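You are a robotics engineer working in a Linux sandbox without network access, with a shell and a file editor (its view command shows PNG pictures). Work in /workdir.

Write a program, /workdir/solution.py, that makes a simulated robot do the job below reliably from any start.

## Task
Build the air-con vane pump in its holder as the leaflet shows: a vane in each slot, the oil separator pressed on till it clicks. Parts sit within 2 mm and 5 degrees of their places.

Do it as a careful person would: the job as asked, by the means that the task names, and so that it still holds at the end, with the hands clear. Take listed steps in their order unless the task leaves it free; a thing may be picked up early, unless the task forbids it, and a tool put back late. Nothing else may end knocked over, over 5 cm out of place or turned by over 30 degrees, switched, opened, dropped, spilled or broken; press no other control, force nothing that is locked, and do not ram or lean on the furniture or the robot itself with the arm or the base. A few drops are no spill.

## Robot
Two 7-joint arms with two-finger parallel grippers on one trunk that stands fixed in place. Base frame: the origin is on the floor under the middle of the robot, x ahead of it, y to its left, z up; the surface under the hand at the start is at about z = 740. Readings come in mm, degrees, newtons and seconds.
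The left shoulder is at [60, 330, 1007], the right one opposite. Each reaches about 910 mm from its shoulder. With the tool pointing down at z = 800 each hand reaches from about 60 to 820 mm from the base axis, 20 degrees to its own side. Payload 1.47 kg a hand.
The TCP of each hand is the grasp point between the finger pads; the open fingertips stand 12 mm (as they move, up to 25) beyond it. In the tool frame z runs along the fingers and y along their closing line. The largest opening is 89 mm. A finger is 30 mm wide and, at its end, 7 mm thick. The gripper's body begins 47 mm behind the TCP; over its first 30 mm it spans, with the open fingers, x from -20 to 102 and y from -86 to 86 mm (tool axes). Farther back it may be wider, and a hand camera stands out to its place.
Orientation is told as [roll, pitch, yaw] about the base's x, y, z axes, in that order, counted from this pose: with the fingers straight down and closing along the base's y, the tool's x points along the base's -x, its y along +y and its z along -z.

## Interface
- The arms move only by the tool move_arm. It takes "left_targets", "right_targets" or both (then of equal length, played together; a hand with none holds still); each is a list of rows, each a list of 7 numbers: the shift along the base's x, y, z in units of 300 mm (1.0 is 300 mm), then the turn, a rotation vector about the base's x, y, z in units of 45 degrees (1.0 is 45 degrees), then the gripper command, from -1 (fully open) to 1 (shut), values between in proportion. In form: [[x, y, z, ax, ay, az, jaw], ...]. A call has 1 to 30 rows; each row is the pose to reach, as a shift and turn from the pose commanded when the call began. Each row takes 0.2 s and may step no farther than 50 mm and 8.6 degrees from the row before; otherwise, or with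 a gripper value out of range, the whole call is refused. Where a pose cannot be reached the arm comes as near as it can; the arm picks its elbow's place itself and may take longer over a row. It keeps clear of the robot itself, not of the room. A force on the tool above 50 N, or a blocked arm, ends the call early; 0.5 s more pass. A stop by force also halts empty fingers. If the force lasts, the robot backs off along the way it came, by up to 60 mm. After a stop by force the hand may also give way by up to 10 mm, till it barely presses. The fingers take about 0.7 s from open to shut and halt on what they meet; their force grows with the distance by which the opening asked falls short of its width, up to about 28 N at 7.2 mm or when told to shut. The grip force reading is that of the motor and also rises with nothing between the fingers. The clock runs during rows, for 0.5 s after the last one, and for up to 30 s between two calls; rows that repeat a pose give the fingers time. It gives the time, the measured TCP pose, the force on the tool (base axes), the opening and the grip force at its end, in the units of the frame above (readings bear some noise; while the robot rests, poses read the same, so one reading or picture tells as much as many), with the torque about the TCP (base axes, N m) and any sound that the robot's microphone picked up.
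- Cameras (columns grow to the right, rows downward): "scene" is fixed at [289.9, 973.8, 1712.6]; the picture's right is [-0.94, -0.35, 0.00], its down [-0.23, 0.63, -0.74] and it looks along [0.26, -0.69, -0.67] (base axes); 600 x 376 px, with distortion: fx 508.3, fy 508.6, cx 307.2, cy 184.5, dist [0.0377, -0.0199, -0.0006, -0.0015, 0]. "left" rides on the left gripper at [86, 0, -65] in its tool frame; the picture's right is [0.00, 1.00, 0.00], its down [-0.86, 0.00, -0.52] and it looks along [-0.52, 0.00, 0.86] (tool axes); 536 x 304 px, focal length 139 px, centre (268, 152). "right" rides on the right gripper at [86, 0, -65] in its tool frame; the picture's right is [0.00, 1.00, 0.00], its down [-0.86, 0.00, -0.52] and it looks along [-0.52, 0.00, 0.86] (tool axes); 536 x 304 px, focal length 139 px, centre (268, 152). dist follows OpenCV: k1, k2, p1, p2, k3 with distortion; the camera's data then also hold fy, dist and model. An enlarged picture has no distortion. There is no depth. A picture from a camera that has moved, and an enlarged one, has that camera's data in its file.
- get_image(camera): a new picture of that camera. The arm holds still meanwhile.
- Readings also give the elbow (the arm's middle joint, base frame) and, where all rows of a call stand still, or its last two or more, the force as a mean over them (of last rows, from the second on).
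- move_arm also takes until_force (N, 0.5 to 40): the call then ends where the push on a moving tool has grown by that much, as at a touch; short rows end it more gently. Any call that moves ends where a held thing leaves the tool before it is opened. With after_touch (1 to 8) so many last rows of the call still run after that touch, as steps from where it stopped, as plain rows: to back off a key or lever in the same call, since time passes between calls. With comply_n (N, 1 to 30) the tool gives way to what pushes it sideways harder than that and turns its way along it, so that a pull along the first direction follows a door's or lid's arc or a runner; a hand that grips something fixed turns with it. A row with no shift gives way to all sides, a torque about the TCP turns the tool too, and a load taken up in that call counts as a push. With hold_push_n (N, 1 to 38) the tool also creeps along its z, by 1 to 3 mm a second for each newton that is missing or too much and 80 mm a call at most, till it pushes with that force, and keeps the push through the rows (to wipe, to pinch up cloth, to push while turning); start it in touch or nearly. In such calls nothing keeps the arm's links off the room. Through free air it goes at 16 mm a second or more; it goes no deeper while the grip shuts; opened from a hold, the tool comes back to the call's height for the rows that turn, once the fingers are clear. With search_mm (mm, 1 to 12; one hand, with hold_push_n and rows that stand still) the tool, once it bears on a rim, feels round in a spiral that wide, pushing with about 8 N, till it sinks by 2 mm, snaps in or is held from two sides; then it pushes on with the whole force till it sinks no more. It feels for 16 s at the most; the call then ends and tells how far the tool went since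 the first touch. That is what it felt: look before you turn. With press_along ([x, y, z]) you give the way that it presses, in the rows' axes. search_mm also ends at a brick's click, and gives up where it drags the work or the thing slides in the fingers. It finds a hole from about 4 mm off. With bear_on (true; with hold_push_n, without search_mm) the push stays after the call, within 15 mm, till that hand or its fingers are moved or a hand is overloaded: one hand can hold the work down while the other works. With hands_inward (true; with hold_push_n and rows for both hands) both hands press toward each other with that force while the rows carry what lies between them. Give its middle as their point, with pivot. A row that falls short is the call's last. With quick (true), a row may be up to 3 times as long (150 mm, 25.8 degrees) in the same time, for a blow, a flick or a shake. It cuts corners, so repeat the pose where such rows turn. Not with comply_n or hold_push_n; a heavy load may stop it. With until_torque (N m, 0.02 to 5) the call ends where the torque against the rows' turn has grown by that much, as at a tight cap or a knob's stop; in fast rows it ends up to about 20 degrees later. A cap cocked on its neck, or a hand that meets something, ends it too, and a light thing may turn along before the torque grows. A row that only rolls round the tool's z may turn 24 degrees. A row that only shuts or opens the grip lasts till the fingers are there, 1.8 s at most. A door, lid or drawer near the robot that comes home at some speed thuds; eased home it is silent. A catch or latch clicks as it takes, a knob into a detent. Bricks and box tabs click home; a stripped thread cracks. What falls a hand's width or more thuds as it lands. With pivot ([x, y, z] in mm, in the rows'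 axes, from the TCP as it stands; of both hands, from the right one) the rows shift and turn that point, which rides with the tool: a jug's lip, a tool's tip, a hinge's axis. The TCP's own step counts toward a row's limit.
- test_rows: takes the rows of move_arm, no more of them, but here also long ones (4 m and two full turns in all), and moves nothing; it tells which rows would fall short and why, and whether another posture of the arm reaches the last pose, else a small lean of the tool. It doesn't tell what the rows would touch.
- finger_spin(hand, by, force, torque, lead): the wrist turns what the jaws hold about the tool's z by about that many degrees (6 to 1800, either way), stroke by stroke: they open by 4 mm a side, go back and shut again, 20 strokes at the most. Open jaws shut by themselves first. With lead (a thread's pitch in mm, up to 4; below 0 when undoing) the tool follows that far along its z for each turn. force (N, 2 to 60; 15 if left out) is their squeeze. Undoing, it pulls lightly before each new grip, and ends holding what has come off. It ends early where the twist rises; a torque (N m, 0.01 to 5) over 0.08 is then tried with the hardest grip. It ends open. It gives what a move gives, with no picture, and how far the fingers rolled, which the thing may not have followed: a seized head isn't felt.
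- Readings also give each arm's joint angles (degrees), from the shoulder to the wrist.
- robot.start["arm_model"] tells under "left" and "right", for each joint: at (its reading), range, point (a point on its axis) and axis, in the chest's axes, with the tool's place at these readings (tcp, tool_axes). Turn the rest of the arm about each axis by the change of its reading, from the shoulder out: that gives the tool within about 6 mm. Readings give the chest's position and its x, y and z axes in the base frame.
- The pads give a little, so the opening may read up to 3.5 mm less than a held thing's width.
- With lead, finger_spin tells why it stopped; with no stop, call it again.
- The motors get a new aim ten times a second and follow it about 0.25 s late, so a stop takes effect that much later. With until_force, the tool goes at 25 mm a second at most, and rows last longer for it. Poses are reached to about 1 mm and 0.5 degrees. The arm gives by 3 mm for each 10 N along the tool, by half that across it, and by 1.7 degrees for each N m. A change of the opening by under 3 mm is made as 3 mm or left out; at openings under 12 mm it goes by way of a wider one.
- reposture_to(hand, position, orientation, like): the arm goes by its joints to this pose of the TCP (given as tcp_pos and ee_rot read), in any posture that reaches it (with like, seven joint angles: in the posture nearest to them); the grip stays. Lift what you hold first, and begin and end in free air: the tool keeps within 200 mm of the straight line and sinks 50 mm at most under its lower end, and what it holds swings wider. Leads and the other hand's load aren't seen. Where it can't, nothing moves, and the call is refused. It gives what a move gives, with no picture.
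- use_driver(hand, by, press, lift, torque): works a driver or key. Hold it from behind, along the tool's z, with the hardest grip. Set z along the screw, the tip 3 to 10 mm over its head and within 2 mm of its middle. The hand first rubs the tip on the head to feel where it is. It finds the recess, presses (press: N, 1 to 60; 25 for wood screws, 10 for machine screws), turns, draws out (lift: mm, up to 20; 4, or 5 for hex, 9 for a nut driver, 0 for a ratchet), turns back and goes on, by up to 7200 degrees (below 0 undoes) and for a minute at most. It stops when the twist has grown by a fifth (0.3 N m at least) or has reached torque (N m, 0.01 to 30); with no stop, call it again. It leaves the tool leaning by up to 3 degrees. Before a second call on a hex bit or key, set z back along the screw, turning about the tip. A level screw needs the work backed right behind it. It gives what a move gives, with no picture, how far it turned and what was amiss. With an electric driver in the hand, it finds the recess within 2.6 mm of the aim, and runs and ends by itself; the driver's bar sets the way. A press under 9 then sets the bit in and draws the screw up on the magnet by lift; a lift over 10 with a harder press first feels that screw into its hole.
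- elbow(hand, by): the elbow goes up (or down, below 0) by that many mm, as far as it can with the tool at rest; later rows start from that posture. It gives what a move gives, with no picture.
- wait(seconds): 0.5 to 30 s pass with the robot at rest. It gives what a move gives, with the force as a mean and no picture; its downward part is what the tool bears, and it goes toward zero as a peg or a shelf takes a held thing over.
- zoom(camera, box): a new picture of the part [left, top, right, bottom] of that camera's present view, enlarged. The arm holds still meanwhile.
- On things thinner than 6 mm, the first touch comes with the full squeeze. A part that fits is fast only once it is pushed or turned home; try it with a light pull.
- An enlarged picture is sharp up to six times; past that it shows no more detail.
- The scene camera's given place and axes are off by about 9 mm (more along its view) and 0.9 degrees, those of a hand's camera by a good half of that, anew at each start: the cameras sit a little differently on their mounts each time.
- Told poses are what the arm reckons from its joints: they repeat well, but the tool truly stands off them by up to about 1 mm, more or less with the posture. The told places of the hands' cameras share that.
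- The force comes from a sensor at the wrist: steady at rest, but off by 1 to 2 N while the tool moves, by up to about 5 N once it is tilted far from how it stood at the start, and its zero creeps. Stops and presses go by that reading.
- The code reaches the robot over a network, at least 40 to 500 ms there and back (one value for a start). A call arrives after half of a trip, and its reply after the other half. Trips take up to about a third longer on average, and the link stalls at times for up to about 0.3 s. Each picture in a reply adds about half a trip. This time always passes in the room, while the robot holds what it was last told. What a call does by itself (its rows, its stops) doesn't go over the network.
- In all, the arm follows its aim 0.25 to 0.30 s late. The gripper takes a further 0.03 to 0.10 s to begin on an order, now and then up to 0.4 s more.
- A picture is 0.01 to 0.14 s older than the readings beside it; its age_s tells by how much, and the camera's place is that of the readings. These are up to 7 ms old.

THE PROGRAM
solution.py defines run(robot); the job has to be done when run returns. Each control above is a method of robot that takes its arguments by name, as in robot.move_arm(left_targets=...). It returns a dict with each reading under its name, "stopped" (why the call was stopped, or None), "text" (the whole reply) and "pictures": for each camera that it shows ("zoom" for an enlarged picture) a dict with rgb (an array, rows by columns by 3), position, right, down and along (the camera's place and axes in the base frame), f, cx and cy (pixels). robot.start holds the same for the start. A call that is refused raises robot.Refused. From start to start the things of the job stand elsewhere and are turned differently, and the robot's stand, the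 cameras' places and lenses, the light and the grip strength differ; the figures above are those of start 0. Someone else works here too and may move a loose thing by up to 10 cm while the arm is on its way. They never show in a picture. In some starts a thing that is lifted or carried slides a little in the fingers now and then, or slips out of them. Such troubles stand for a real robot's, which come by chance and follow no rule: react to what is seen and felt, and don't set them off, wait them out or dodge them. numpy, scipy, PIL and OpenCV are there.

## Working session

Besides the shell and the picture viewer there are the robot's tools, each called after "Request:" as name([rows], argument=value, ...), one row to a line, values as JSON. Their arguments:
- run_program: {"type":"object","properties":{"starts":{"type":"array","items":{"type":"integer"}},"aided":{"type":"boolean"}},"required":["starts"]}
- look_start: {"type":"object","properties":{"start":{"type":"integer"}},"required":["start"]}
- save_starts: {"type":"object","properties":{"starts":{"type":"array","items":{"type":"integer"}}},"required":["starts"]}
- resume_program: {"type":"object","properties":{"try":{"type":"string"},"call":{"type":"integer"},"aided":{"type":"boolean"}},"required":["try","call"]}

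Start 0 reads:
time: 0.0
left_tcp_pos: [415.0, 205.3, 1047.2]
left_ee_rot: [0.0, 0.0, 0.0]
left_force: [0.0, 0.0, 0.0]
left_wrist_torque: [0.0, 0.0, 0.0]
left_finger_gap: 88.8
left_gripper_force: 0.1
left_joint angles: [38.4, -20.9, -16.0, 123.7, -5.8, 76.5, -155.2]
left_elbow: [24.1, 376.9, 1299.0]
right_tcp_pos: [437.0, -152.3, 1019.4]
right_ee_rot: [-0.1, -0.1, 0.0]
right_force: [0.0, 0.0, 0.0]
right_wrist_torque: [0.0, 0.0, 0.0]
right_finger_gap: 88.8
right_gripper_force: 0.0
right_joint angles: [83.3, -19.9, -50.8, 120.3, -16.1, 73.2, -141.0]
right_elbow: [92.9, -403.0, 1294.0]
chest position: [-0.0, -0.1, 1007.0]
chest axes: [[1.0, 0.0004, 0.0], [-0.0004, 1.0, 0.0], [0.0, 0.0, 1.0]]
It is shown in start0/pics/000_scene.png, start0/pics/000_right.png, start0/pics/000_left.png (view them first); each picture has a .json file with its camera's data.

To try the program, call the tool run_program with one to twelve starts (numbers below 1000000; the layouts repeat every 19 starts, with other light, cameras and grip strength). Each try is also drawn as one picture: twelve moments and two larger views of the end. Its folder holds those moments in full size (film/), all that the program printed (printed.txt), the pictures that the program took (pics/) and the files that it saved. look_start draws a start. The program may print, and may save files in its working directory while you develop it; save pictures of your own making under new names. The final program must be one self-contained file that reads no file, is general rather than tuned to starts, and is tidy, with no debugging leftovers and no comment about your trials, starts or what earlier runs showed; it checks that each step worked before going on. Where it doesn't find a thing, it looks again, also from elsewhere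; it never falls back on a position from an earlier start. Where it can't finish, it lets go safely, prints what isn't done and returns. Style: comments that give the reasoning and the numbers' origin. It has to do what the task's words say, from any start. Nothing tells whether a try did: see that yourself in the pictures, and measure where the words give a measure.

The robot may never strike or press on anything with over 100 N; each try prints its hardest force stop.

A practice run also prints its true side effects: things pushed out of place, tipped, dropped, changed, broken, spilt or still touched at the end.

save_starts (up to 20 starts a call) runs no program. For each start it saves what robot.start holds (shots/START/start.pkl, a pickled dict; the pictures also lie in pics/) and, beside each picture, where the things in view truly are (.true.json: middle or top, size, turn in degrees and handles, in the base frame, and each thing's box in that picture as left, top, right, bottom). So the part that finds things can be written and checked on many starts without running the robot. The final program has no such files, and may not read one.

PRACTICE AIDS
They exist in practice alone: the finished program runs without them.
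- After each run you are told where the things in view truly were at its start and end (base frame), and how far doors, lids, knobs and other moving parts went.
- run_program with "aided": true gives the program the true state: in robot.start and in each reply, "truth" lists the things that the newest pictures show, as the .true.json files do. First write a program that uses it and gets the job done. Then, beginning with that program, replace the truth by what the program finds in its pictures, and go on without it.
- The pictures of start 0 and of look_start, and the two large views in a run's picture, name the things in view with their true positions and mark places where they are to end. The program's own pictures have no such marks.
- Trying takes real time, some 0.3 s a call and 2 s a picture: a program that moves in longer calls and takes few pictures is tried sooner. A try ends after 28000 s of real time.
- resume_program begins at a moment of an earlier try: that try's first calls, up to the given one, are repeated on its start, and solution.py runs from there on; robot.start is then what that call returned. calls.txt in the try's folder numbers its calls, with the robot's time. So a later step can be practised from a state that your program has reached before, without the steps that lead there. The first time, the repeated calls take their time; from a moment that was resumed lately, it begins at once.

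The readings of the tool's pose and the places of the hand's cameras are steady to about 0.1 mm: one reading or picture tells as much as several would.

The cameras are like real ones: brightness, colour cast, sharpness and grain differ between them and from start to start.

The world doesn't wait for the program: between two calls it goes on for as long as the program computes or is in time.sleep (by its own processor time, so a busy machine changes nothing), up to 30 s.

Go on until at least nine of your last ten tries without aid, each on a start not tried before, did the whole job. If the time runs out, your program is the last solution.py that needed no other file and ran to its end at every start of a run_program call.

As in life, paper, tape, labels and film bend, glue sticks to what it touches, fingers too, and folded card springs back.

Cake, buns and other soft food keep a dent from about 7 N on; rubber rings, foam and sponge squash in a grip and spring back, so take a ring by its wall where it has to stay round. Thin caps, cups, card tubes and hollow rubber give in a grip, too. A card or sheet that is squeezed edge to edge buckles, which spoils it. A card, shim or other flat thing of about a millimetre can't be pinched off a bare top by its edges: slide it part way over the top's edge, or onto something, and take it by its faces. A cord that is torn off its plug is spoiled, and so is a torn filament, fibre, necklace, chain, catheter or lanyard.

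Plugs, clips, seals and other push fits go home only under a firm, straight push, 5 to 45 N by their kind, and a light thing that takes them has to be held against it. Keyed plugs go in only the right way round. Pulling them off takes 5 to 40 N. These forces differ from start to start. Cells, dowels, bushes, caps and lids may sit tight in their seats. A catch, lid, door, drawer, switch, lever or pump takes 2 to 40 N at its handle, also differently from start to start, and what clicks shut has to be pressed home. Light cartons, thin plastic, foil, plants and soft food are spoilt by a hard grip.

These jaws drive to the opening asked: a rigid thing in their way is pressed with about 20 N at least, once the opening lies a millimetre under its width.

```bash
cd /workdir; ls -laR . | head -50; for f in start0/pics/*.json; do echo $f; cat $f; echo; done
```

```text
.:
total 16
drwxr-xr-x  4 agent agent 4096 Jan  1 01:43 .
drwxr-xr-x 22 root  root  4096 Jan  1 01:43 ..
drwxr-xr-x  2 agent agent 4096 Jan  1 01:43 pics
drwxr-xr-x  3 agent agent 4096 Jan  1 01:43 start0

./pics:
total 8
drwxr-xr-x 2 agent agent 4096 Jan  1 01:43 .
drwxr-xr-x 4 agent agent 4096 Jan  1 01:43 ..

./start0:
total 12
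drwxr-xr-x 3 agent agent 4096 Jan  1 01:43 .
drwxr-xr-x 4 agent agent 4096 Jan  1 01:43 ..
drwxr-xr-x 2 agent agent 4096 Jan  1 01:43 pics

./start0/pics:
total 792
drwxr-xr-x 2 agent agent   4096 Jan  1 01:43 .
drwxr-xr-x 3 agent agent   4096 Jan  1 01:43 ..
-rw-r--r-- 1 agent agent    194 Jan  1  1970 000_left.json
-rw-r--r-- 1 agent agent 237384 Jan  1  1970 000_left.png
-rw-r--r-- 1 agent agent    196 Jan  1  1970 000_right.json
-rw-r--r-- 1 agent agent 207721 Jan  1  1970 000_right.png
-rw-r--r-- 1 agent agent    275 Jan  1  1970 000_scene.json
-rw-r--r-- 1 agent agent 340099 Jan  1  1970 000_scene.png
start0/pics/000_left.json
{"position": [328.4, 206.7, 1112.0], "right": [0.0006, 1.0, 0.0002], "down": [0.8557, -0.0006, 0.5175], "along": [0.5175, -0.0002, -0.8557], "f": 138.8, "cx": 268.0, "cy": 152.0, "age_s": 0.033}
start0/pics/000_right.json
{"position": [350.7, -151.9, 1083.5], "right": [0.0014, 1.0, -0.0021], "down": [0.8552, -0.0001, 0.5184], "along": [0.5184, -0.0024, -0.8552], "f": 138.8, "cx": 268.0, "cy": 152.0, "age_s": 0.035}
start0/pics/000_scene.json
{"position": [289.9, 973.8, 1712.6], "right": [-0.9373, -0.3485, 0.0], "down": [-0.2342, 0.6298, -0.7406], "along": [0.2581, -0.6941, -0.672], "f": 508.3, "cx": 307.2, "cy": 184.5, "fy": 508.6, "dist": [0.0377, -0.0199, -0.0006, -0.0015, 0], "model": "radial", "age_s": 0.04}
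```

View /workdir/start0/pics/000_scene.png

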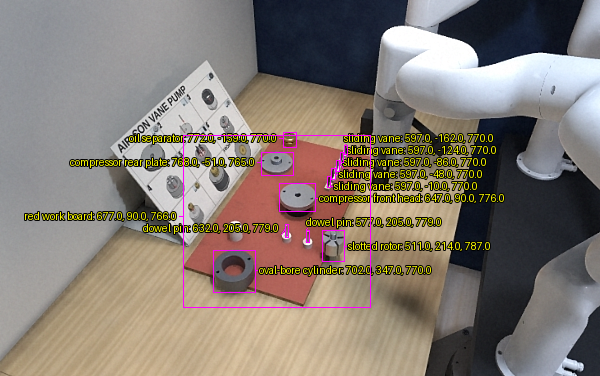

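View /workdir/start0/pics/000_right.png

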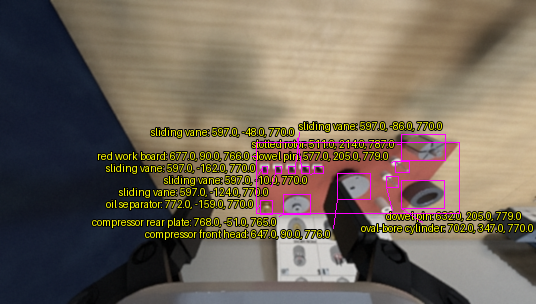

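View /workdir/start0/pics/000_left.png

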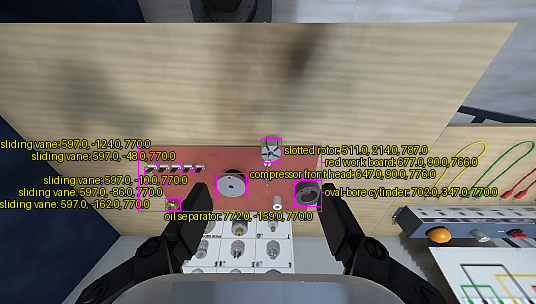

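Request:
save_starts(starts=[0,1,2,3,4,5,6,7,8,9,10,11,12,13,14,15,16,17,18])

```text
shots/0: start.pkl, pics/000_scene.true.json, pics/000_right.true.json, pics/000_left.true.json
shots/1: start.pkl, pics/000_scene.true.json, pics/000_right.true.json, pics/000_left.true.json
shots/2: start.pkl, pics/000_scene.true.json, pics/000_right.true.json, pics/000_left.true.json
shots/3: start.pkl, pics/000_scene.true.json, pics/000_right.true.json, pics/000_left.true.json
shots/4: start.pkl, pics/000_scene.true.json, pics/000_right.true.json, pics/000_left.true.json
shots/5: start.pkl, pics/000_scene.true.json, pics/000_right.true.json, pics/000_left.true.json
shots/6: start.pkl, pics/000_scene.true.json, pics/000_right.true.json, pics/000_left.true.json
shots/7: start.pkl, pics/000_scene.true.json, pics/000_right.true.json, pics/000_left.true.json
shots/8: start.pkl, pics/000_scene.true.json, pics/000_right.true.json, pics/000_left.true.json
shots/9: start.pkl, pics/000_scene.true.json, pics/000_right.true.json, pics/000_left.true.json
shots/10: start.pkl, pics/000_scene.true.json, pics/000_right.true.json, pics/000_left.true.json
shots/11: start.pkl, pics/000_scene.true.json, pics/000_right.true.json, pics/000_left.true.json
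shots/12: start.pkl, pics/000_scene.true.json, pics/000_right.true.json, pics/000_left.true.json
shots/13: start.pkl, pics/000_scene.true.json, pics/000_right.true.json, pics/000_left.true.json
shots/14: start.pkl, pics/000_scene.true.json, pics/000_right.true.json, pics/000_left.true.json
shots/15: start.pkl, pics/000_scene.true.json, pics/000_right.true.json, pics/000_left.true.json
shots/16: start.pkl, pics/000_scene.true.json, pics/000_right.true.json, pics/000_left.true.json
shots/17: start.pkl, pics/000_scene.true.json, pics/000_right.true.json, pics/000_left.true.json
shots/18: start.pkl, pics/000_scene.true.json, pics/000_right.true.json, pics/000_left.true.json
```

```bash
cd /workdir; nproc; free -g; python3 -c "
import numpy, scipy, cv2, PIL, sys; print(sys.version, numpy.__version__, scipy.__version__, cv2.__version__, PIL.__version__)"; pip list 2>/dev/null | head -50
```

```text
2
               total        used        free      shared  buff/cache   available
Mem:               3           0           3           0           0           3
Swap:              0           0           0
3.13.15 (main, Aug  5 2026, 12:25:43) [GCC 15.3.0] 2.3.5 1.16.1 4.12.0 12.3.0
```

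```bash
cd /workdir; ls -R shots/0; cat shots/0/pics/000_scene.true.json; echo; python3 -c "
import pickle
s=pickle.load(open('shots/0/start.pkl','rb'))
for k,v in s.items():
    if k=='pictures':
        for c,p in v.items(): print(c,{a:(b if a!='rgb' else b.shape) for a,b in p.items()})
    else: print(k,repr(v))
"
```

```text
shots/0:
pics
start.pkl

shots/0/pics:
000_left.json
000_left.png
000_left.true.json
000_right.json
000_right.png
000_right.true.json
000_scene.json
000_scene.png
000_scene.true.json
{"time_s": 0.0, "things": [{"name": "dowel pin", "centre": [577.0, 205.0, 779.0], "size": [6.0, 6.0, 54.0], "yaw": -90.0, "tilt": 0, "foot_top_z": [752.0, 806.0], "box": [306, 230, 309, 242]}, {"name": "dowel pin", "centre": [632.0, 205.0, 779.0], "size": [6.0, 6.0, 54.0], "yaw": -90.0, "tilt": 0, "foot_top_z": [752.0, 806.0], "box": [285, 224, 288, 237]}, {"name": "oval-bore cylinder", "centre": [702.0, 347.0, 770.0], "size": [92.0, 92.0, 36.0], "yaw": -40.0, "tilt": 0, "foot_top_z": [752.0, 788.0], "box": [213, 250, 255, 292]}, {"name": "slotted rotor", "centre": [511.0, 214.0, 787.0], "size": [50.0, 50.0, 94.0], "yaw": -9.0, "tilt": 0, "foot_top_z": [740.0, 834.0], "box": [322, 230, 344, 261]}, {"name": "sliding vane", "centre": [597.0, -10.0, 770.0], "size": [15.0, 4.0, 36.0], "yaw": -90.0, "tilt": 0, "foot_top_z": [752.0, 787.0], "box": [327, 176, 330, 187]}, {"name": "sliding vane", "centre": [597.0, -48.0, 770.0], "size": [15.0, 4.0, 36.0], "yaw": -90.0, "tilt": 0, "foot_top_z": [752.0, 787.0], "box": [331, 168, 335, 179]}, {"name": "sliding vane", "centre": [597.0, -86.0, 770.0], "size": [15.0, 4.0, 36.0], "yaw": -90.0, "tilt": 0, "foot_top_z": [752.0, 787.0], "box": [336, 160, 339, 171]}, {"name": "sliding vane", "centre": [597.0, -124.0, 770.0], "size": [15.0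, 4.0, 36.0], "yaw": -90.0, "tilt": 0, "foot_top_z": [752.0, 787.0], "box": [340, 152, 343, 162]}, {"name": "sliding vane", "centre": [597.0, -162.0, 770.0], "size": [15.0, 4.0, 36.0], "yaw": -90.0, "tilt": 0, "foot_top_z": [752.0, 787.0], "box": [344, 145, 347, 154]}, {"name": "compressor rear plate", "centre": [768.0, -51.0, 765.0], "size": [92.0, 92.0, 26.0], "yaw": 105.0, "tilt": 0, "foot_top_z": [752.0, 778.0], "box": [261, 152, 293, 175]}, {"name": "oil separator", "centre": [772.0, -159.0, 770.0], "size": [40.0, 40.0, 36.0], "yaw": -172.0, "tilt": 0, "foot_top_z": [752.0, 788.0], "box": [283, 132, 296, 147]}, {"name": "compressor front head", "centre": [647.0, 90.0, 776.0], "size": [92.0, 92.0, 44.0], "yaw": -90.0, "tilt": 0, "foot_top_z": [754.0, 798.0], "box": [279, 183, 315, 211]}, {"name": "red work board", "centre": [677.0, 90.0, 766.0], "size": [550.0, 300.0, 52.0], "yaw": -90.0, "tilt": 0, "foot_top_z": [740.0, 792.0], "box": [183, 135, 370, 307]}]}
stopped None
text 'time: 0.0\nleft_tcp_pos: [415.0, 205.3, 1047.2]\nleft_ee_rot: [0.0, 0.0, 0.0]\nleft_force: [0.0, 0.0, 0.0]\nleft_wrist_torque: [0.0, 0.0, 0.0]\nleft_finger_gap: 88.8\nleft_gripper_force: 0.1\nleft_joint angles: [38.4, -20.9, -16.0, 123.7, -5.8, 76.5, -155.2]\nleft_elbow: [24.1, 376.9, 1299.0]\nright_tcp_pos: [437.0, -152.3, 1019.4]\nright_ee_rot: [-0.1, -0.1, 0.0]\nright_force: [0.0, 0.0, 0.0]\nright_wrist_torque: [0.0, 0.0, 0.0]\nright_finger_gap: 88.8\nright_gripper_force: 0.0\nright_joint angles: [83.3, -19.9, -50.8, 120.3, -16.1, 73.2, -141.0]\nright_elbow: [92.9, -403.0, 1294.0]\nchest position: [-0.0, -0.1, 1007.0]\nchest axes: [[1.0, 0.0004, 0.0], [-0.0004, 1.0, 0.0], [0.0, 0.0, 1.0]]'
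time 0.0
left_tcp_pos [415.0, 205.3, 1047.2]
left_ee_rot [0.0, 0.0, 0.0]
left_force [0.0, 0.0, 0.0]
left_wrist_torque [0.0, 0.0, 0.0]
left_finger_gap 88.8
left_gripper_force 0.1
left_joint angles [38.4, -20.9, -16.0, 123.7, -5.8, 76.5, -155.2]
left_elbow [24.1, 376.9, 1299.0]
right_tcp_pos [437.0, -152.3, 1019.4]
right_ee_rot [-0.1, -0.1, 0.0]
right_force [0.0, 0.0, 0.0]
right_wrist_torque [0.0, 0.0, 0.0]
right_finger_gap 88.8
right_gripper_force 0.0
right_joint angles [83.3, -19.9, -50.8, 120.3, -16.1, 73.2, -141.0]
right_elbow [92.9, -403.0, 1294.0]
chest position [-0.0, -0.1, 1007.0]
chest axes [[1.0, 0.0004, 0.0], [-0.0004, 1.0, 0.0], [0.0, 0.0, 1.0]]
scene {'position': array([ 289.9,  973.8, 1712.6]), 'right': array([-0.9373, -0.3485,  0.    ]), 'down': array([-0.2342,  0.6298, -0.7406]), 'along': array([ 0.2581, -0.6941, -0.672 ]), 'f': 508.3, 'cx': 307.2, 'cy': 184.5, 'fy': 508.6, 'dist': array([ 0.0377, -0.0199, -0.0006, -0.0015,  0.    ]), 'model': 'radial', 'age_s': 0.04, 'rgb': (376, 600, 3)}
right {'position': array([ 350.7, -151.9, 1083.5]), 'right': array([ 0.0014,  1.    , -0.0021]), 'down': array([ 8.552e-01, -1.000e-04,  5.184e-01]), 'along': array([ 0.5184, -0.0024, -0.8552]), 'f': 138.8, 'cx': 268.0, 'cy': 152.0, 'age_s': 0.035, 'rgb': (304, 536, 3)}
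left {'position': array([ 328.4,  206.7, 1112. ]), 'right': array([6.e-04, 1.e+00, 2.e-04]), 'down': array([ 8.557e-01, -6.000e-04,  5.175e-01]), 'along': array([ 5.175e-01, -2.000e-04, -8.557e-01]), 'f': 138.8, 'cx': 268.0, 'cy': 152.0, 'age_s': 0.033, 'rgb': (304, 536, 3)}
arm_model {'left': {'at': [38.39, -20.9, -15.95, 123.71, -5.8, 76.5, -155.18], 'range': [[-175.0, 175.0], [-116.0, 118.0], [-175.0, 175.0], [-3.0, 181.0], [-175.0, 175.0], [-95.0, 178.0], [-175.0, 175.0]], 'point': [[60.0, 330.0, 0.0], [60.0, 330.0, 0.0], [-21.9, 394.9, 273.7], [24.0, 377.0, 291.7], [345.9, 236.9, 286.9], [345.9, 236.9, 286.9], [415.0, 205.0, 189.9]], 'axis': [[0.0, 0.0, -1.0], [0.621, 0.7838, 0.0], [0.2797, -0.2216, -0.9342], [0.3958, 0.9131, -0.0981], [-0.8828, 0.4078, 0.2331], [0.4194, 0.9078, 0.0003], [-0.0004, -0.0001, 1.0]], 'slides': [False, False, False, False, False, False, False], 'tcp': [415.0, 205.0, 40.1], 'tool_axes': [[-1.0, -0.0004, -0.0004], [-0.0004, 1.0, 0.0001], [0.0004, 0.0001, -1.0]]}, 'right': {'at': [83.29, -19.91, -50.8, 120.34, -16.15, 73.21, -140.96], 'range': [[-175.0, 175.0], [-116.0, 118.0], [-175.0, 175.0], [-3.0, 181.0], [-175.0, 175.0], [-95.0, 178.0], [-175.0, 175.0]], 'point': [[60.0, -330.0, 0.0], [60.0, -330.0, 0.0], [48.3, -429.1, 275.5], [92.4, -402.9, 286.8], [377.5, -199.8, 259.1], [377.5, -199.8, 259.1], [436.7, -152.1, 162.1]], 'axis': [[0.0, 0.0, 1.0], [-0.9931, 0.1169, 0.0], [-0.0398, -0.3383, 0.9402], [-0.5425, 0.7975, 0.264], [0.7444, 0.602, -0.2891], [-0.6294, 0.7771, -0.0024], [0.0013, -0.002, -1.0]], 'slides': [False, False, False, False, False, False, False], 'tcp': [436.9, -152.4, 12.3], 'tool_axes': [[-1.0, 0.0007, -0.0013], [0.0007, 1.0, -0.002], [0.0013, -0.002, -1.0]]}}
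```

```bash
cd /workdir; mkdir -p dev; python3 -c "
from PIL import Image
import numpy as np
ims=[Image.open(f'shots/{i}/pics/000_scene.png') for i in range(19)]
for k in range(3):
    W=Image.new('RGB',(1800,376*3))
    for j,im in enumerate(ims[k*9:k*9+9]): W.paste(im,(600*(j%3),376*(j//3)))
    W.save(f'dev/scenes{k}.png')
"
```

```text
(no output)
```

View /workdir/dev/scenes0.png

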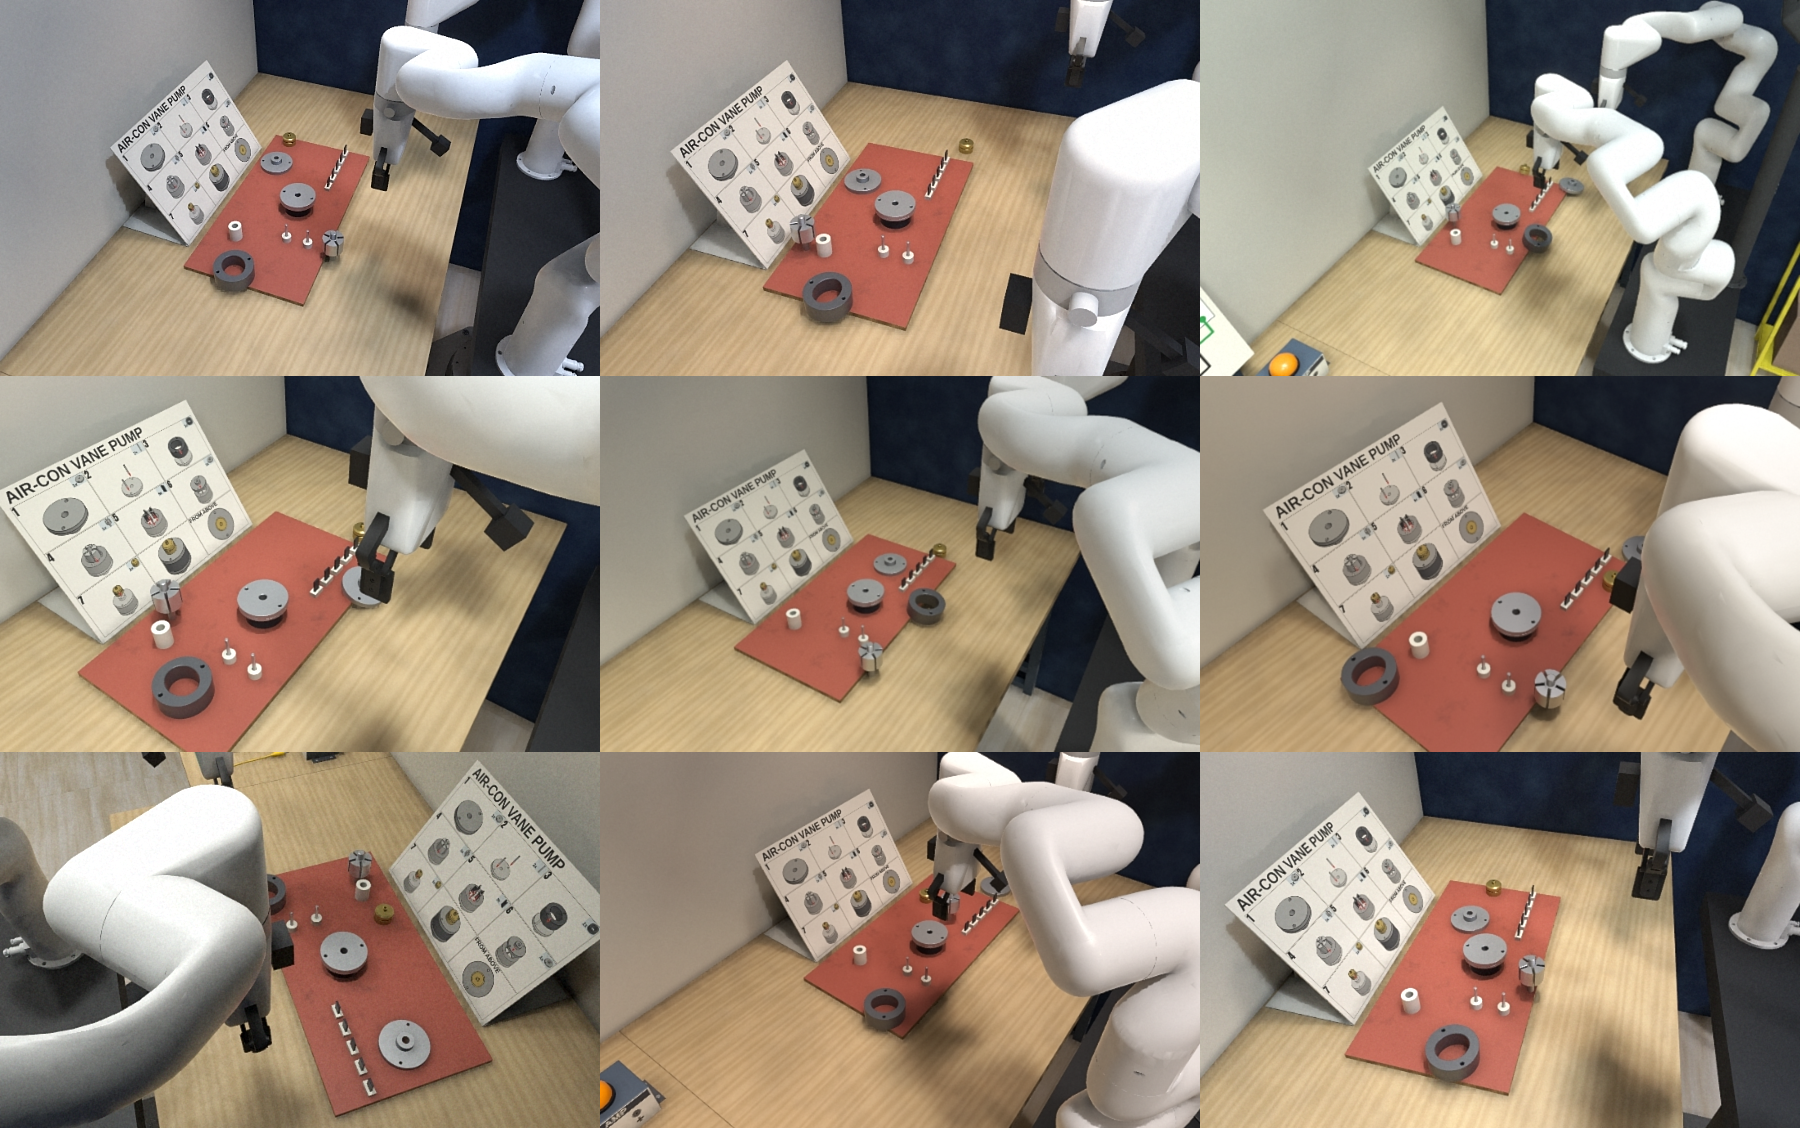

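View /workdir/dev/scenes1.png

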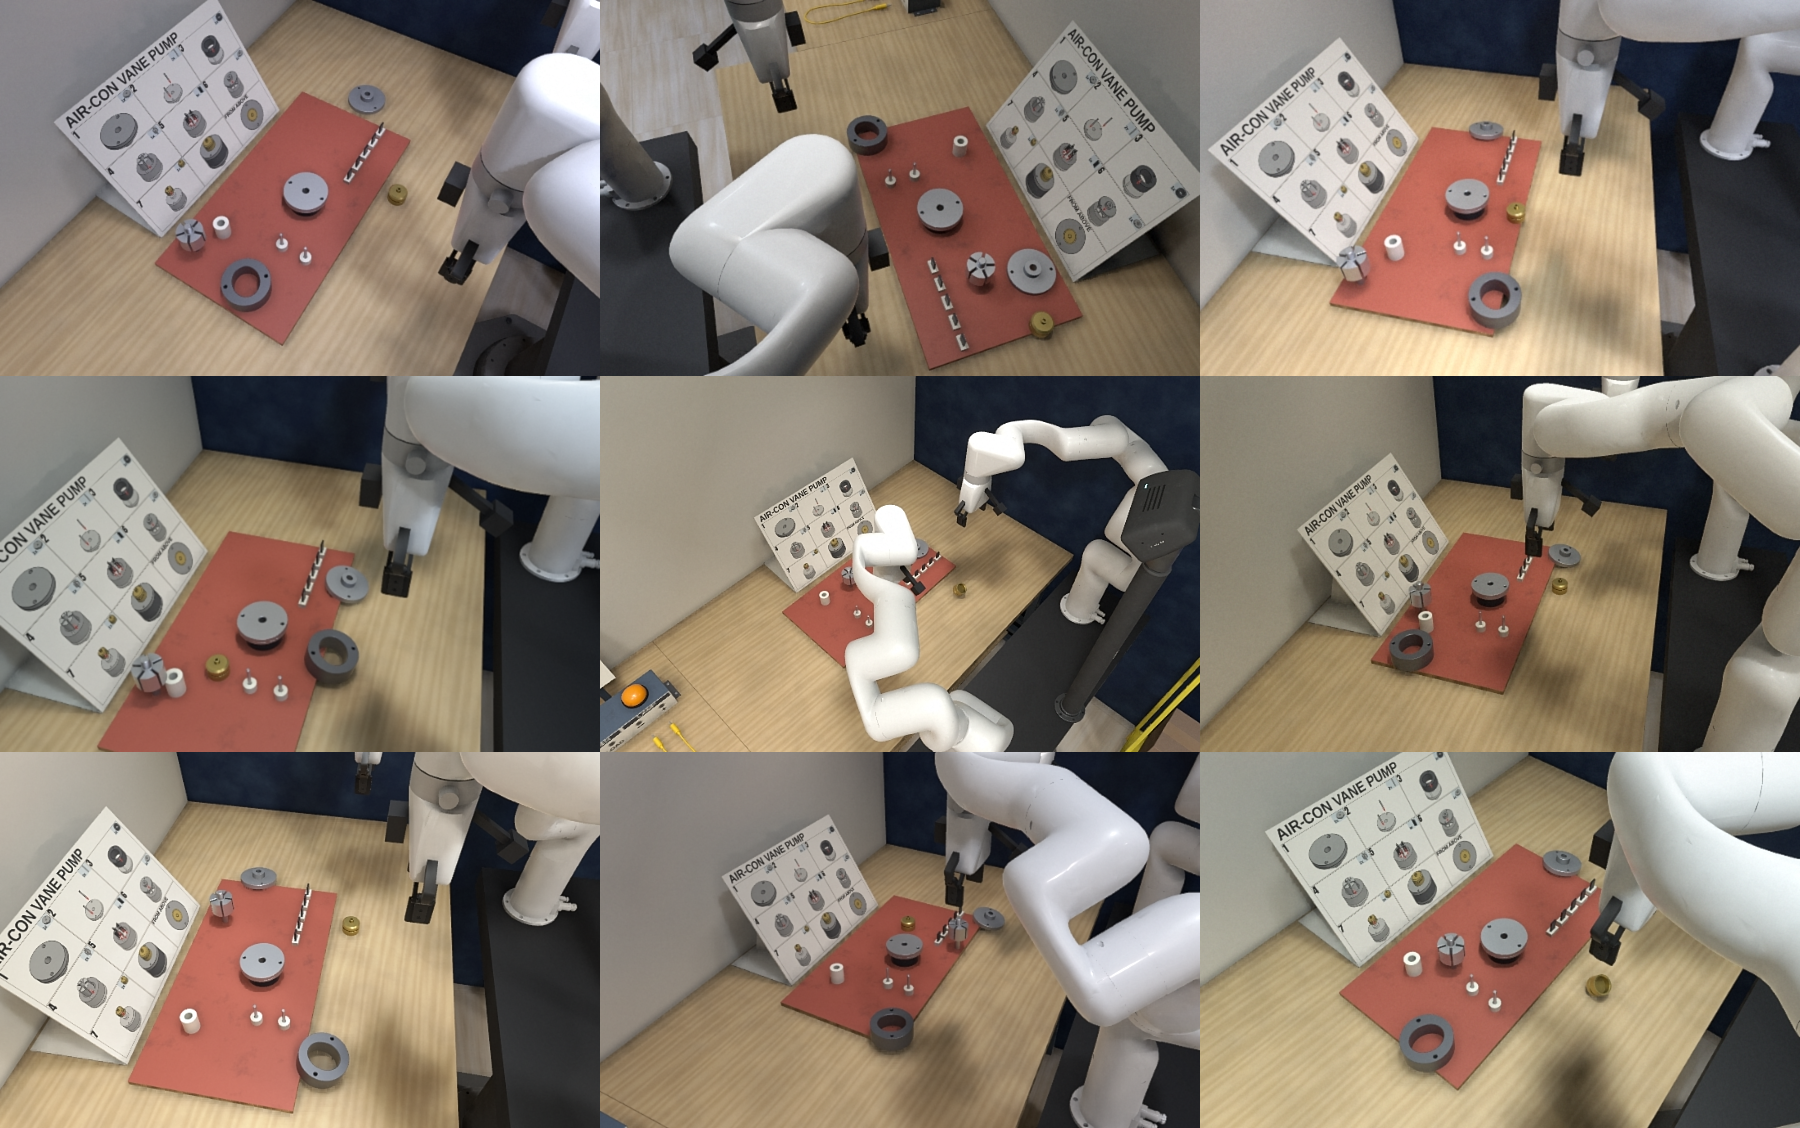

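```bash
cd /workdir; python3 -c "
import json,pickle,glob
import numpy as np
for i in range(19):
    T={}
    s=pickle.load(open(f'shots/{i}/start.pkl','rb'))
    th=[]
    for c in ['scene','left','right']:
        for t in json.load(open(f'shots/{i}/pics/000_{c}.true.json'))['things']:
            if not any(t['name']==u['name'] and t['centre']==u['centre'] for u in th): th.append(t)
    print('---',i,s['left_tcp_pos'],s['right_tcp_pos'],s['scene']['position'])
    for t in sorted(th,key=lambda t:t['name']): print('  ',t['name'][:22].ljust(22),t['centre'],t['yaw'],t['foot_top_z'] if i<3 else '',t['size'] if i<3 else '')
" | head -150
```

```text
Traceback (most recent call last):
  File "<string>", line 11, in <module>
    print('---',i,s['left_tcp_pos'],s['right_tcp_pos'],s['scene']['position'])
                                                       ~^^^^^^^^^
KeyError: 'scene'
```

```bash
cd /workdir; python3 -c "
import json,pickle,glob
import numpy as np
for i in range(19):
    s=pickle.load(open(f'shots/{i}/start.pkl','rb'))
    th=[]
    for c in ['scene','left','right']:
        for t in json.load(open(f'shots/{i}/pics/000_{c}.true.json'))['things']:
            if not any(t['name']==u['name'] and t['centre']==u['centre'] for u in th): th.append(t)
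    print('---',i,s['left_tcp_pos'],s['right_tcp_pos'],s['pictures']['scene']['position'])
    out=[]
    nv=0
    for t in sorted(th,key=lambda t:t['name']):
        if 'vane' in t['name']:
            nv+=1
            if nv>1: continue
        out.append('%s %s y%d t%d z%s'%(t['name'].split()[-1],[int(v) for v in t['centre'][:2]],t['yaw'],t['tilt'],[int(v) for v in t['foot_top_z']]))
    print('   '+' | '.join(out), 'nv',nv)
"; python3 -c "
import pickle
s=pickle.load(open('/workdir/shots/0/start.pkl','rb')); print(s.keys())"
```

```text
--- 0 [415.0, 205.3, 1047.2] [437.0, -152.3, 1019.4] [ 289.9  973.8 1712.6]
   head [647, 90] y-90 t0 z[754, 798] | plate [768, -51] y105 t0 z[752, 778] | pin [577, 205] y-90 t0 z[752, 806] | pin [632, 205] y-90 t0 z[752, 806] | separator [772, -159] y-172 t0 z[752, 788] | cylinder [702, 347] y-40 t0 z[752, 788] | board [677, 90] y-90 t0 z[740, 792] | vane [597, -10] y-90 t0 z[752, 787] | rotor [511, 214] y-9 t0 z[740, 834] nv 5
--- 1 [344.0, 612.3, 1085.2] [374.9, -113.8, 1074.2] [ 381.9  911.5 1535.9]
   plate [819, -8] y-149 t0 z[752, 778] | pin [627, 205] y-90 t0 z[752, 806] | pin [682, 205] y-90 t0 z[752, 806] | separator [614, -252] y45 t0 z[740, 776] | cylinder [735, 358] y78 t0 z[752, 788] | vane [647, -10] y-90 t0 z[752, 787] | rotor [844, 243] y30 t0 z[752, 846] nv 5
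--- 2 [425.9, 181.5, 1073.2] [363.1, -143.7, 1090.3] [  24.2 1199.  1885.8]
   head [597, 90] y-90 t0 z[754, 798] | plate [474, -192] y173 t13 z[737, 789] | separator [666, -201] y28 t25 z[737, 792] | cylinder [469, 128] y27 t14 z[736, 801] | board [627, 90] y-90 t0 z[740, 792] | vane [547, -10] y-90 t0 z[752, 787] | rotor [747, 177] y-129 t0 z[752, 846] nv 5
--- 3 [364.2, 144.3, 1101.7] [433.3, -163.6, 1021.3] [ 223.8  518.3 1434.3]
   head [647, 40] y-90 t0 z[754, 798] | plate [524, -123] y-167 t15 z[738, 791] | pin [577, 155] y-90 t0 z[752, 806] | pin [632, 155] y-90 t0 z[752, 806] | separator [617, -275] y-49 t0 z[740, 776] | cylinder [647, 245] y168 t0 z[752, 788] | board [677, 40] y-90 t0 z[740, 792] | vane [597, -60] y-90 t0 z[752, 787] | rotor [782, 142] y-144 t0 z[752, 846] nv 5
--- 4 [359.5, 156.0, 1105.0] [366.4, -138.1, 1080.3] [ 125.3  876.4 1603.2]
   plate [730, -77] y-66 t0 z[752, 778] | pin [627, 205] y-90 t0 z[752, 806] | pin [682, 205] y-90 t0 z[752, 806] | separator [645, -212] y-56 t0 z[740, 776] | cylinder [556, 34] y-137 t11 z[736, 796] | vane [647, -10] y-90 t0 z[752, 787] | rotor [564, 267] y-141 t0 z[740, 834] nv 5
--- 5 [363.1, 146.2, 1091.1] [359.5, -154.4, 1084.5] [ 313.2  466.5 1540.7]
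   head [647, -10] y-90 t0 z[754, 798] | plate [546, -341] y-73 t0 z[740, 766] | pin [577, 105] y-90 t0 z[752, 806] | pin [632, 105] y-90 t0 z[752, 806] | separator [552, -210] y132 t0 z[752, 788] | cylinder [776, 234] y91 t0 z[752, 788] | vane [597, -110] y-90 t0 z[752, 787] | rotor [510, 83] y116 t0 z[740, 834] nv 5
--- 6 [440.4, 317.8, 1052.1] [374.7, -113.5, 1080.7] [ 355.  -380.6 1580.6]
   head [597, 90] y-90 t0 z[754, 798] | plate [637, -110] y-36 t0 z[752, 778] | pin [527, 205] y-90 t0 z[752, 806] | pin [582, 205] y-90 t0 z[752, 806] | separator [722, 169] y50 t0 z[752, 788] | cylinder [496, 299] y-49 t0 z[752, 788] | board [627, 90] y-90 t0 z[740, 792] | vane [547, -10] y-90 t0 z[752, 787] | rotor [709, 284] y-107 t0 z[752, 846] nv 5
--- 7 [457.2, 70.4, 1040.4] [384.5, -257.3, 1092.4] [  60.7  749.2 1646.9]
   head [597, -60] y-90 t0 z[754, 798] | plate [588, -397] y-133 t0 z[740, 766] | pin [527, 55] y-90 t0 z[752, 806] | pin [582, 55] y-90 t0 z[752, 806] | separator [715, -216] y-88 t0 z[752, 788] | cylinder [547, 187] y-144 t0 z[752, 788] | board [627, -60] y-90 t0 z[740, 792] | vane [547, -160] y-90 t0 z[752, 787] | rotor [613, -179] y48 t0 z[752, 846] nv 5
--- 8 [384.3, 74.3, 1126.5] [376.6, -269.1, 1127.9] [ 439.   566.7 1438.5]
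   head [647, -60] y-90 t0 z[754, 798] | plate [722, -185] y-90 t0 z[752, 778] | pin [577, 55] y-90 t0 z[752, 806] | pin [632, 55] y-90 t0 z[752, 806] | separator [699, -311] y-61 t0 z[752, 788] | cylinder [636, 175] y45 t0 z[752, 788] | vane [597, -160] y-90 t0 z[752, 787] | rotor [538, -10] y-175 t0 z[752, 846] nv 5
--- 9 [388.7, 251.1, 1070.0] [378.7, -99.8, 1081.9] [ 423.9  576.3 1608.8]
   head [697, 140] y-90 t0 z[754, 798] | plate [727, -200] y-120 t0 z[740, 766] | pin [627, 255] y-90 t0 z[752, 806] | pin [682, 255] y-90 t0 z[752, 806] | separator [538, 21] y-48 t0 z[740, 776] | cylinder [690, 362] y137 t0 z[752, 788] | vane [647, 40] y-90 t0 z[752, 787] | rotor [825, 347] y126 t0 z[752, 846] nv 5
--- 10 [413.5, 207.7, 1052.1] [429.4, -173.4, 1035.2] [ 428.4 -418.7 1624.9]
   head [647, 40] y-90 t0 z[754, 798] | plate [773, -129] y76 t0 z[752, 778] | pin [577, 155] y-90 t0 z[752, 806] | pin [632, 155] y-90 t0 z[752, 806] | separator [742, -228] y-132 t0 z[752, 788] | cylinder [563, 290] y121 t0 z[752, 788] | board [677, 40] y-90 t0 z[740, 792] | vane [597, -60] y-90 t0 z[752, 787] | rotor [667, -112] y-18 t0 z[752, 846] nv 5
--- 11 [436.8, 151.7, 1042.0] [422.0, -190.7, 1066.2] [ 430.8  668.4 1437.7]
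   head [647, 40] y-90 t0 z[754, 798] | plate [678, -246] y-123 t13 z[736, 789] | pin [577, 155] y-90 t0 z[752, 806] | pin [632, 155] y-90 t0 z[752, 806] | separator [541, 44] y111 t0 z[752, 788] | cylinder [536, 260] y117 t0 z[752, 788] | board [677, 40] y-90 t0 z[740, 792] | vane [597, -60] y-90 t0 z[752, 787] | rotor [790, 264] y145 t0 z[752, 846] nv 5
--- 12 [367.4, 135.6, 1085.4] [415.0, -205.4, 1081.2] [ 363.9  604.5 1501. ]
   head [597, 40] y-90 t0 z[754, 798] | plate [472, -130] y17 t15 z[737, 791] | pin [527, 155] y-90 t0 z[752, 806] | pin [582, 155] y-90 t0 z[752, 806] | separator [647, 138] y167 t0 z[752, 788] | cylinder [461, 64] y-60 t12 z[736, 798] | board [627, 40] y-90 t0 z[740, 792] | vane [547, -60] y-90 t0 z[752, 787] | rotor [733, 204] y-131 t0 z[752, 846] nv 5
--- 13 [410.7, 214.2, 1071.3] [433.2, -163.3, 1060.6] [-155.3  797.8 2171.5]
   head [597, 90] y-90 t0 z[754, 798] | plate [633, -141] y-97 t0 z[752, 778] | pin [527, 205] y-90 t0 z[752, 806] | pin [582, 205] y-90 t0 z[752, 806] | separator [400, -103] y-58 t148 z[728, 787] | cylinder [459, 308] y160 t12 z[737, 796] | board [627, 90] y-90 t0 z[740, 792] | vane [547, -10] y-90 t0 z[752, 787] | rotor [687, 137] y75 t0 z[752, 846] nv 5
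--- 14 [448.4, 113.1, 1034.4] [357.4, -159.0, 1120.9] [ 263.1  921.3 1551.3]
   head [597, -10] y-90 t0 z[754, 798] | plate [459, -247] y166 t11 z[738, 785] | pin [527, 105] y-90 t0 z[752, 806] | pin [582, 105] y-90 t0 z[752, 806] | separator [442, -107] y-175 t0 z[740, 776] | cylinder [695, 228] y104 t0 z[752, 788] | board [627, -10] y-90 t0 z[740, 792] | vane [547, -110] y-90 t0 z[752, 787] | rotor [734, 94] y125 t0 z[752, 846] nv 5
--- 15 [383.6, 76.3, 1116.0] [489.6, -336.0, 1042.0] [ 447.5  542.3 1538.9]
   head [647, -10] y-90 t0 z[754, 798] | plate [733, -303] y26 t11 z[737, 786] | pin [577, 105] y-90 t0 z[752, 806] | pin [632, 105] y-90 t0 z[752, 806] | separator [480, -179] y-18 t0 z[740, 776] | cylinder [492, 170] y-14 t9 z[738, 791] | vane [597, -110] y-90 t0 z[752, 787] | rotor [773, -143] y-107 t0 z[752, 846] nv 5
--- 16 [386.2, 254.5, 1095.2] [376.8, -107.5, 1102.5] [ 109.4 1006.4 1532.6]
   head [597, 90] y-90 t0 z[754, 798] | plate [465, -181] y14 t13 z[738, 787] | pin [527, 205] y-90 t0 z[752, 806] | pin [582, 205] y-90 t0 z[752, 806] | separator [654, -41] y170 t0 z[752, 788] | cylinder [497, 341] y-151 t0 z[752, 788] | vane [547, -10] y-90 t0 z[752, 787] | rotor [494, -12] y91 t0 z[752, 846] nv 4
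--- 17 [342.3, 190.7, 1116.0] [374.0, -114.5, 1088.8] [ 224.3  568.4 1556.2]
   head [597, 90] y-90 t0 z[754, 798] | plate [648, -195] y52 t13 z[736, 790] | pin [527, 205] y-90 t0 z[752, 806] | pin [582, 205] y-90 t0 z[752, 806] | separator [401, 48] y149 t147 z[728, 787] | cylinder [566, 341] y66 t0 z[752, 788] | vane [547, -10] y-90 t0 z[752, 787] | rotor [648, 186] y-11 t0 z[752, 846] nv 5
--- 18 [380.7, 90.4, 1094.6] [341.0, -192.2, 1108.8] [ 213.  -506.6 1521.6]
   head [597, -60] y-90 t0 z[754, 798] | plate [723, -211] y-88 t0 z[752, 778] | pin [582, 55] y-90 t0 z[752, 806] | separator [595, -285] y157 t0 z[752, 788] | cylinder [700, 160] y122 t0 z[752, 788] | board [627, -60] y-90 t0 z[740, 792] | vane [547, -160] y-90 t0 z[752, 787] | rotor [637, 45] y-165 t0 z[752, 846] nv 5
dict_keys(['stopped', 'text', 'time', 'left_tcp_pos', 'left_ee_rot', 'left_force', 'left_wrist_torque', 'left_finger_gap', 'left_gripper_force', 'left_joint angles', 'left_elbow', 'right_tcp_pos', 'right_ee_rot', 'right_force', 'right_wrist_torque', 'right_finger_gap', 'right_gripper_force', 'right_joint angles', 'right_elbow', 'chest position', 'chest axes', 'pictures', 'arm_model'])
```

```bash
cd /workdir; cat > solution.py <<'EOF'
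from PIL import Image
def run(robot):
    boxes=[[0,20,260,270],[10,80,130,170],[90,60,190,150],[130,30,230,120],[50,150,150,230],[110,110,210,190],[160,80,260,160],[70,180,170,260],[130,140,230,220],[170,110,270,190],
      [220,190,320,270],[140,270,240,350],[130,190,230,290],[200,255,290,315],[300,130,400,240]]
    for i,b in enumerate(boxes):
        r=robot.zoom(camera='scene',box=b)
        p=r['pictures']['zoom']
        print(i,p['rgb'].shape,{k:v for k,v in p.items() if k!='rgb'})
    print(r['text'])
EOF
```

```text
(no output)
```

Request:
run_program(starts=[3])

```text
start 3: the program ran to its end; ended at 2 s after 15 calls; force stops 0; side effects: none; picture: runs/002_start3/film.png
truly, at the start (base frame, mm): dowel pin middle [577.0, 155.0, 779.0], turned -90.0 degrees; dowel pin middle [632.0, 155.0, 779.0], turned -90.0 degrees; oval-bore cylinder middle [647.0, 245.0, 770.0], turned 168.0 degrees; slotted rotor middle [782.0, 142.0, 799.0], turned -144.0 degrees; sliding vane middle [597.0, -60.0, 770.0], turned -90.0 degrees; sliding vane middle [597.0, -98.0, 770.0], turned -90.0 degrees; sliding vane middle [597.0, -136.0, 770.0], turned -90.0 degrees; sliding vane middle [597.0, -174.0, 770.0], turned -90.0 degrees; sliding vane middle [597.0, -212.0, 770.0], turned -90.0 degrees; compressor rear plate middle [524.0, -123.0, 764.0], turned -167.0 degrees; oil separator middle [617.0, -275.0, 758.0], turned -49.0 degrees; compressor front head middle [647.0, 40.0, 776.0], turned -90.0 degrees; red work board middle [677.0, 40.0, 766.0], turned -90.0 degrees
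truly, at the end (base frame, mm): dowel pin middle [577.0, 155.0, 779.0], turned -90.0 degrees; dowel pin middle [632.0, 155.0, 779.0], turned -90.0 degrees; oval-bore cylinder middle [647.0, 245.0, 770.0], turned 168.0 degrees; slotted rotor middle [782.0, 142.0, 799.0], turned -144.0 degrees; sliding vane middle [597.0, -60.0, 770.0], turned -90.0 degrees; sliding vane middle [597.0, -98.0, 770.0], turned -90.0 degrees; sliding vane middle [597.0, -136.0, 770.0], turned -90.0 degrees; sliding vane middle [597.0, -174.0, 770.0], turned -90.0 degrees; sliding vane middle [597.0, -212.0, 770.0], turned -90.0 degrees; compressor rear plate middle [524.0, -123.0, 764.0], turned -167.0 degrees; oil separator middle [617.0, -275.0, 758.0], turned -49.0 degrees; compressor front head middle [647.0, 40.0, 776.0], turned -90.0 degrees; red work board middle [677.0, 40.0, 766.0], turned -90.0 degrees
, 'right': array([-0.8183, -0.5747,  0.    ]), 'down': array([-0.3844,  0.5474, -0.7434]), 'along': array([ 0.4272, -0.6083, -0.6689]), 'f': 2339.4, 'cx': 991.1, 'cy': 350.3, 'age_s': 0.056}
6 (377, 600, 3) {'position': array([ 223.8,  518.3, 1434.3]), 'right': array([-0.8183, -0.5747,  0.    ]), 'down': array([-0.3844,  0.5474, -0.7434]), 'along': array([ 0.4272, -0.6083, -0.6689]), 'f': 2337.1, 'cx': 756.5, 'cy': 491.5, 'age_s': 0.1}
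7 (377, 600, 3) {'position': array([ 223.8,  518.3, 1434.3]), 'right': array([-0.8183, -0.5747,  0.    ]), 'down': array([-0.3844,  0.5474, -0.7434]), 'along': array([ 0.4272, -0.6083, -0.6689]), 'f': 2341.8, 'cx': 1178.2, 'cy': 21.1, 'age_s': 0.076}
8 (377, 600, 3) {'position': array([ 223.8,  518.3, 1434.3]), 'right': array([-0.8183, -0.5747,  0.    ]), 'down': array([-0.3844,  0.5474, -0.7434]), 'along': array([ 0.4272, -0.6083, -0.6689]), 'f': 2337.1, 'cx': 897.3, 'cy': 209.2, 'age_s': 0.052}
9 (377, 600, 3) {'position': array([ 223.8,  518.3, 1434.3]), 'right': array([-0.8183, -0.5747,  0.    ]), 'down': array([-0.3844,  0.5474, -0.7434]), 'along': array([ 0.4272, -0.6083, -0.6689]), 'f': 2337.1, 'cx': 709.8, 'cy': 350.7, 'age_s': 0.048}
10 (377, 600, 3) {'position': array([ 223.8,  518.3, 1434.3]), 'right': array([-0.8183, -0.5747,  0.    ]), 'down': array([-0.3844,  0.5474, -0.7434]), 'along': array([ 0.4272, -0.6083, -0.6689]), 'f': 2334.7, 'cx': 475.0, 'cy': -25.9, 'age_s': 0.081}
11 (377, 600, 3) {'position': array([ 223.8,  518.3, 1434.3]), 'right': array([-0.8183, -0.5747,  0.    ]), 'down': array([-0.3844,  0.5474, -0.7434]), 'along': array([ 0.4272, -0.6083, -0.6689]), 'f': 2341.8, 'cx': 850.5, 'cy': -402.1, 'age_s': 0.057}
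12 (377, 600, 3) {'position': array([ 223.8,  518.3, 1434.3]), 'right': array([-0.8183, -0.5747,  0.    ]), 'down': array([-0.3844,  0.5474, -0.7434]), 'along': array([ 0.4272, -0.6083, -0.6689]), 'f': 1870.9, 'cx': 778.0, 'cy': -20.8, 'age_s': 0.09}
13 (377, 600, 3) {'position': array([ 223.8,  518.3, 1434.3]), 'right': array([-0.8183, -0.5747,  0.    ]), 'down': array([-0.3844,  0.5474, -0.7434]), 'along': array([ 0.4272, -0.6083, -0.6689]), 'f': 3117.2, 'cx': 690.1, 'cy': -442.4, 'age_s': 0.066}
14 (377, 600, 3) {'position': array([ 223.8,  518.3, 1434.3]), 'right': array([-0.8183, -0.5747,  0.    ]), 'down': array([-0.3844,  0.5474, -0.7434]), 'along': array([ 0.4272, -0.6083, -0.6689]), 'f': 1697.3, 'cx': 153.2, 'cy': 186.5, 'age_s': 0.109}
3.43 times; it has an f, cx and cy of its own
```

```bash
cd /workdir; ls runs/002_start3 runs/002_start3/pics; cat > dev/mont.py <<'EOF'
import sys
from PIL import Image
def mont(files,out,cols=3,scale=1):
    ims=[Image.open(f).convert('RGB') if isinstance(f,str) else Image.fromarray(f) for f in files]
    w=max(i.width for i in ims);h=max(i.height for i in ims)
    rows=(len(ims)+cols-1)//cols
    W=Image.new('RGB',(w*cols,h*rows))
    for j,im in enumerate(ims): W.paste(im,(w*(j%cols),h*(j//cols)))
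    if scale!=1: W=W.resize((int(W.width*scale),int(W.height*scale)),Image.LANCZOS)
    W.save(out)
if __name__=='__main__':
    mont(sys.argv[3:],sys.argv[1],int(sys.argv[2]))
EOF
python3 dev/mont.py dev/a.png 3 $(ls runs/002_start3/pics/*zoom*.png | sed -n 2,10p); python3 dev/mont.py dev/b.png 3 $(ls runs/002_start3/pics/*zoom*.png | sed -n '1p;11,15p')
```

```text
runs/002_start3:
calls.txt
film
film.png
pics
printed.txt
solution.py

runs/002_start3/pics:
000_left.json
000_left.png
000_right.json
000_right.png
000_scene.json
000_scene.png
001_zoom.json
001_zoom.png
002_zoom.json
002_zoom.png
003_zoom.json
003_zoom.png
004_zoom.json
004_zoom.png
005_zoom.json
005_zoom.png
006_zoom.json
006_zoom.png
007_zoom.json
007_zoom.png
008_zoom.json
008_zoom.png
009_zoom.json
009_zoom.png
010_zoom.json
010_zoom.png
011_zoom.json
011_zoom.png
012_zoom.json
012_zoom.png
013_zoom.json
013_zoom.png
014_zoom.json
014_zoom.png
015_zoom.json
015_zoom.png
```

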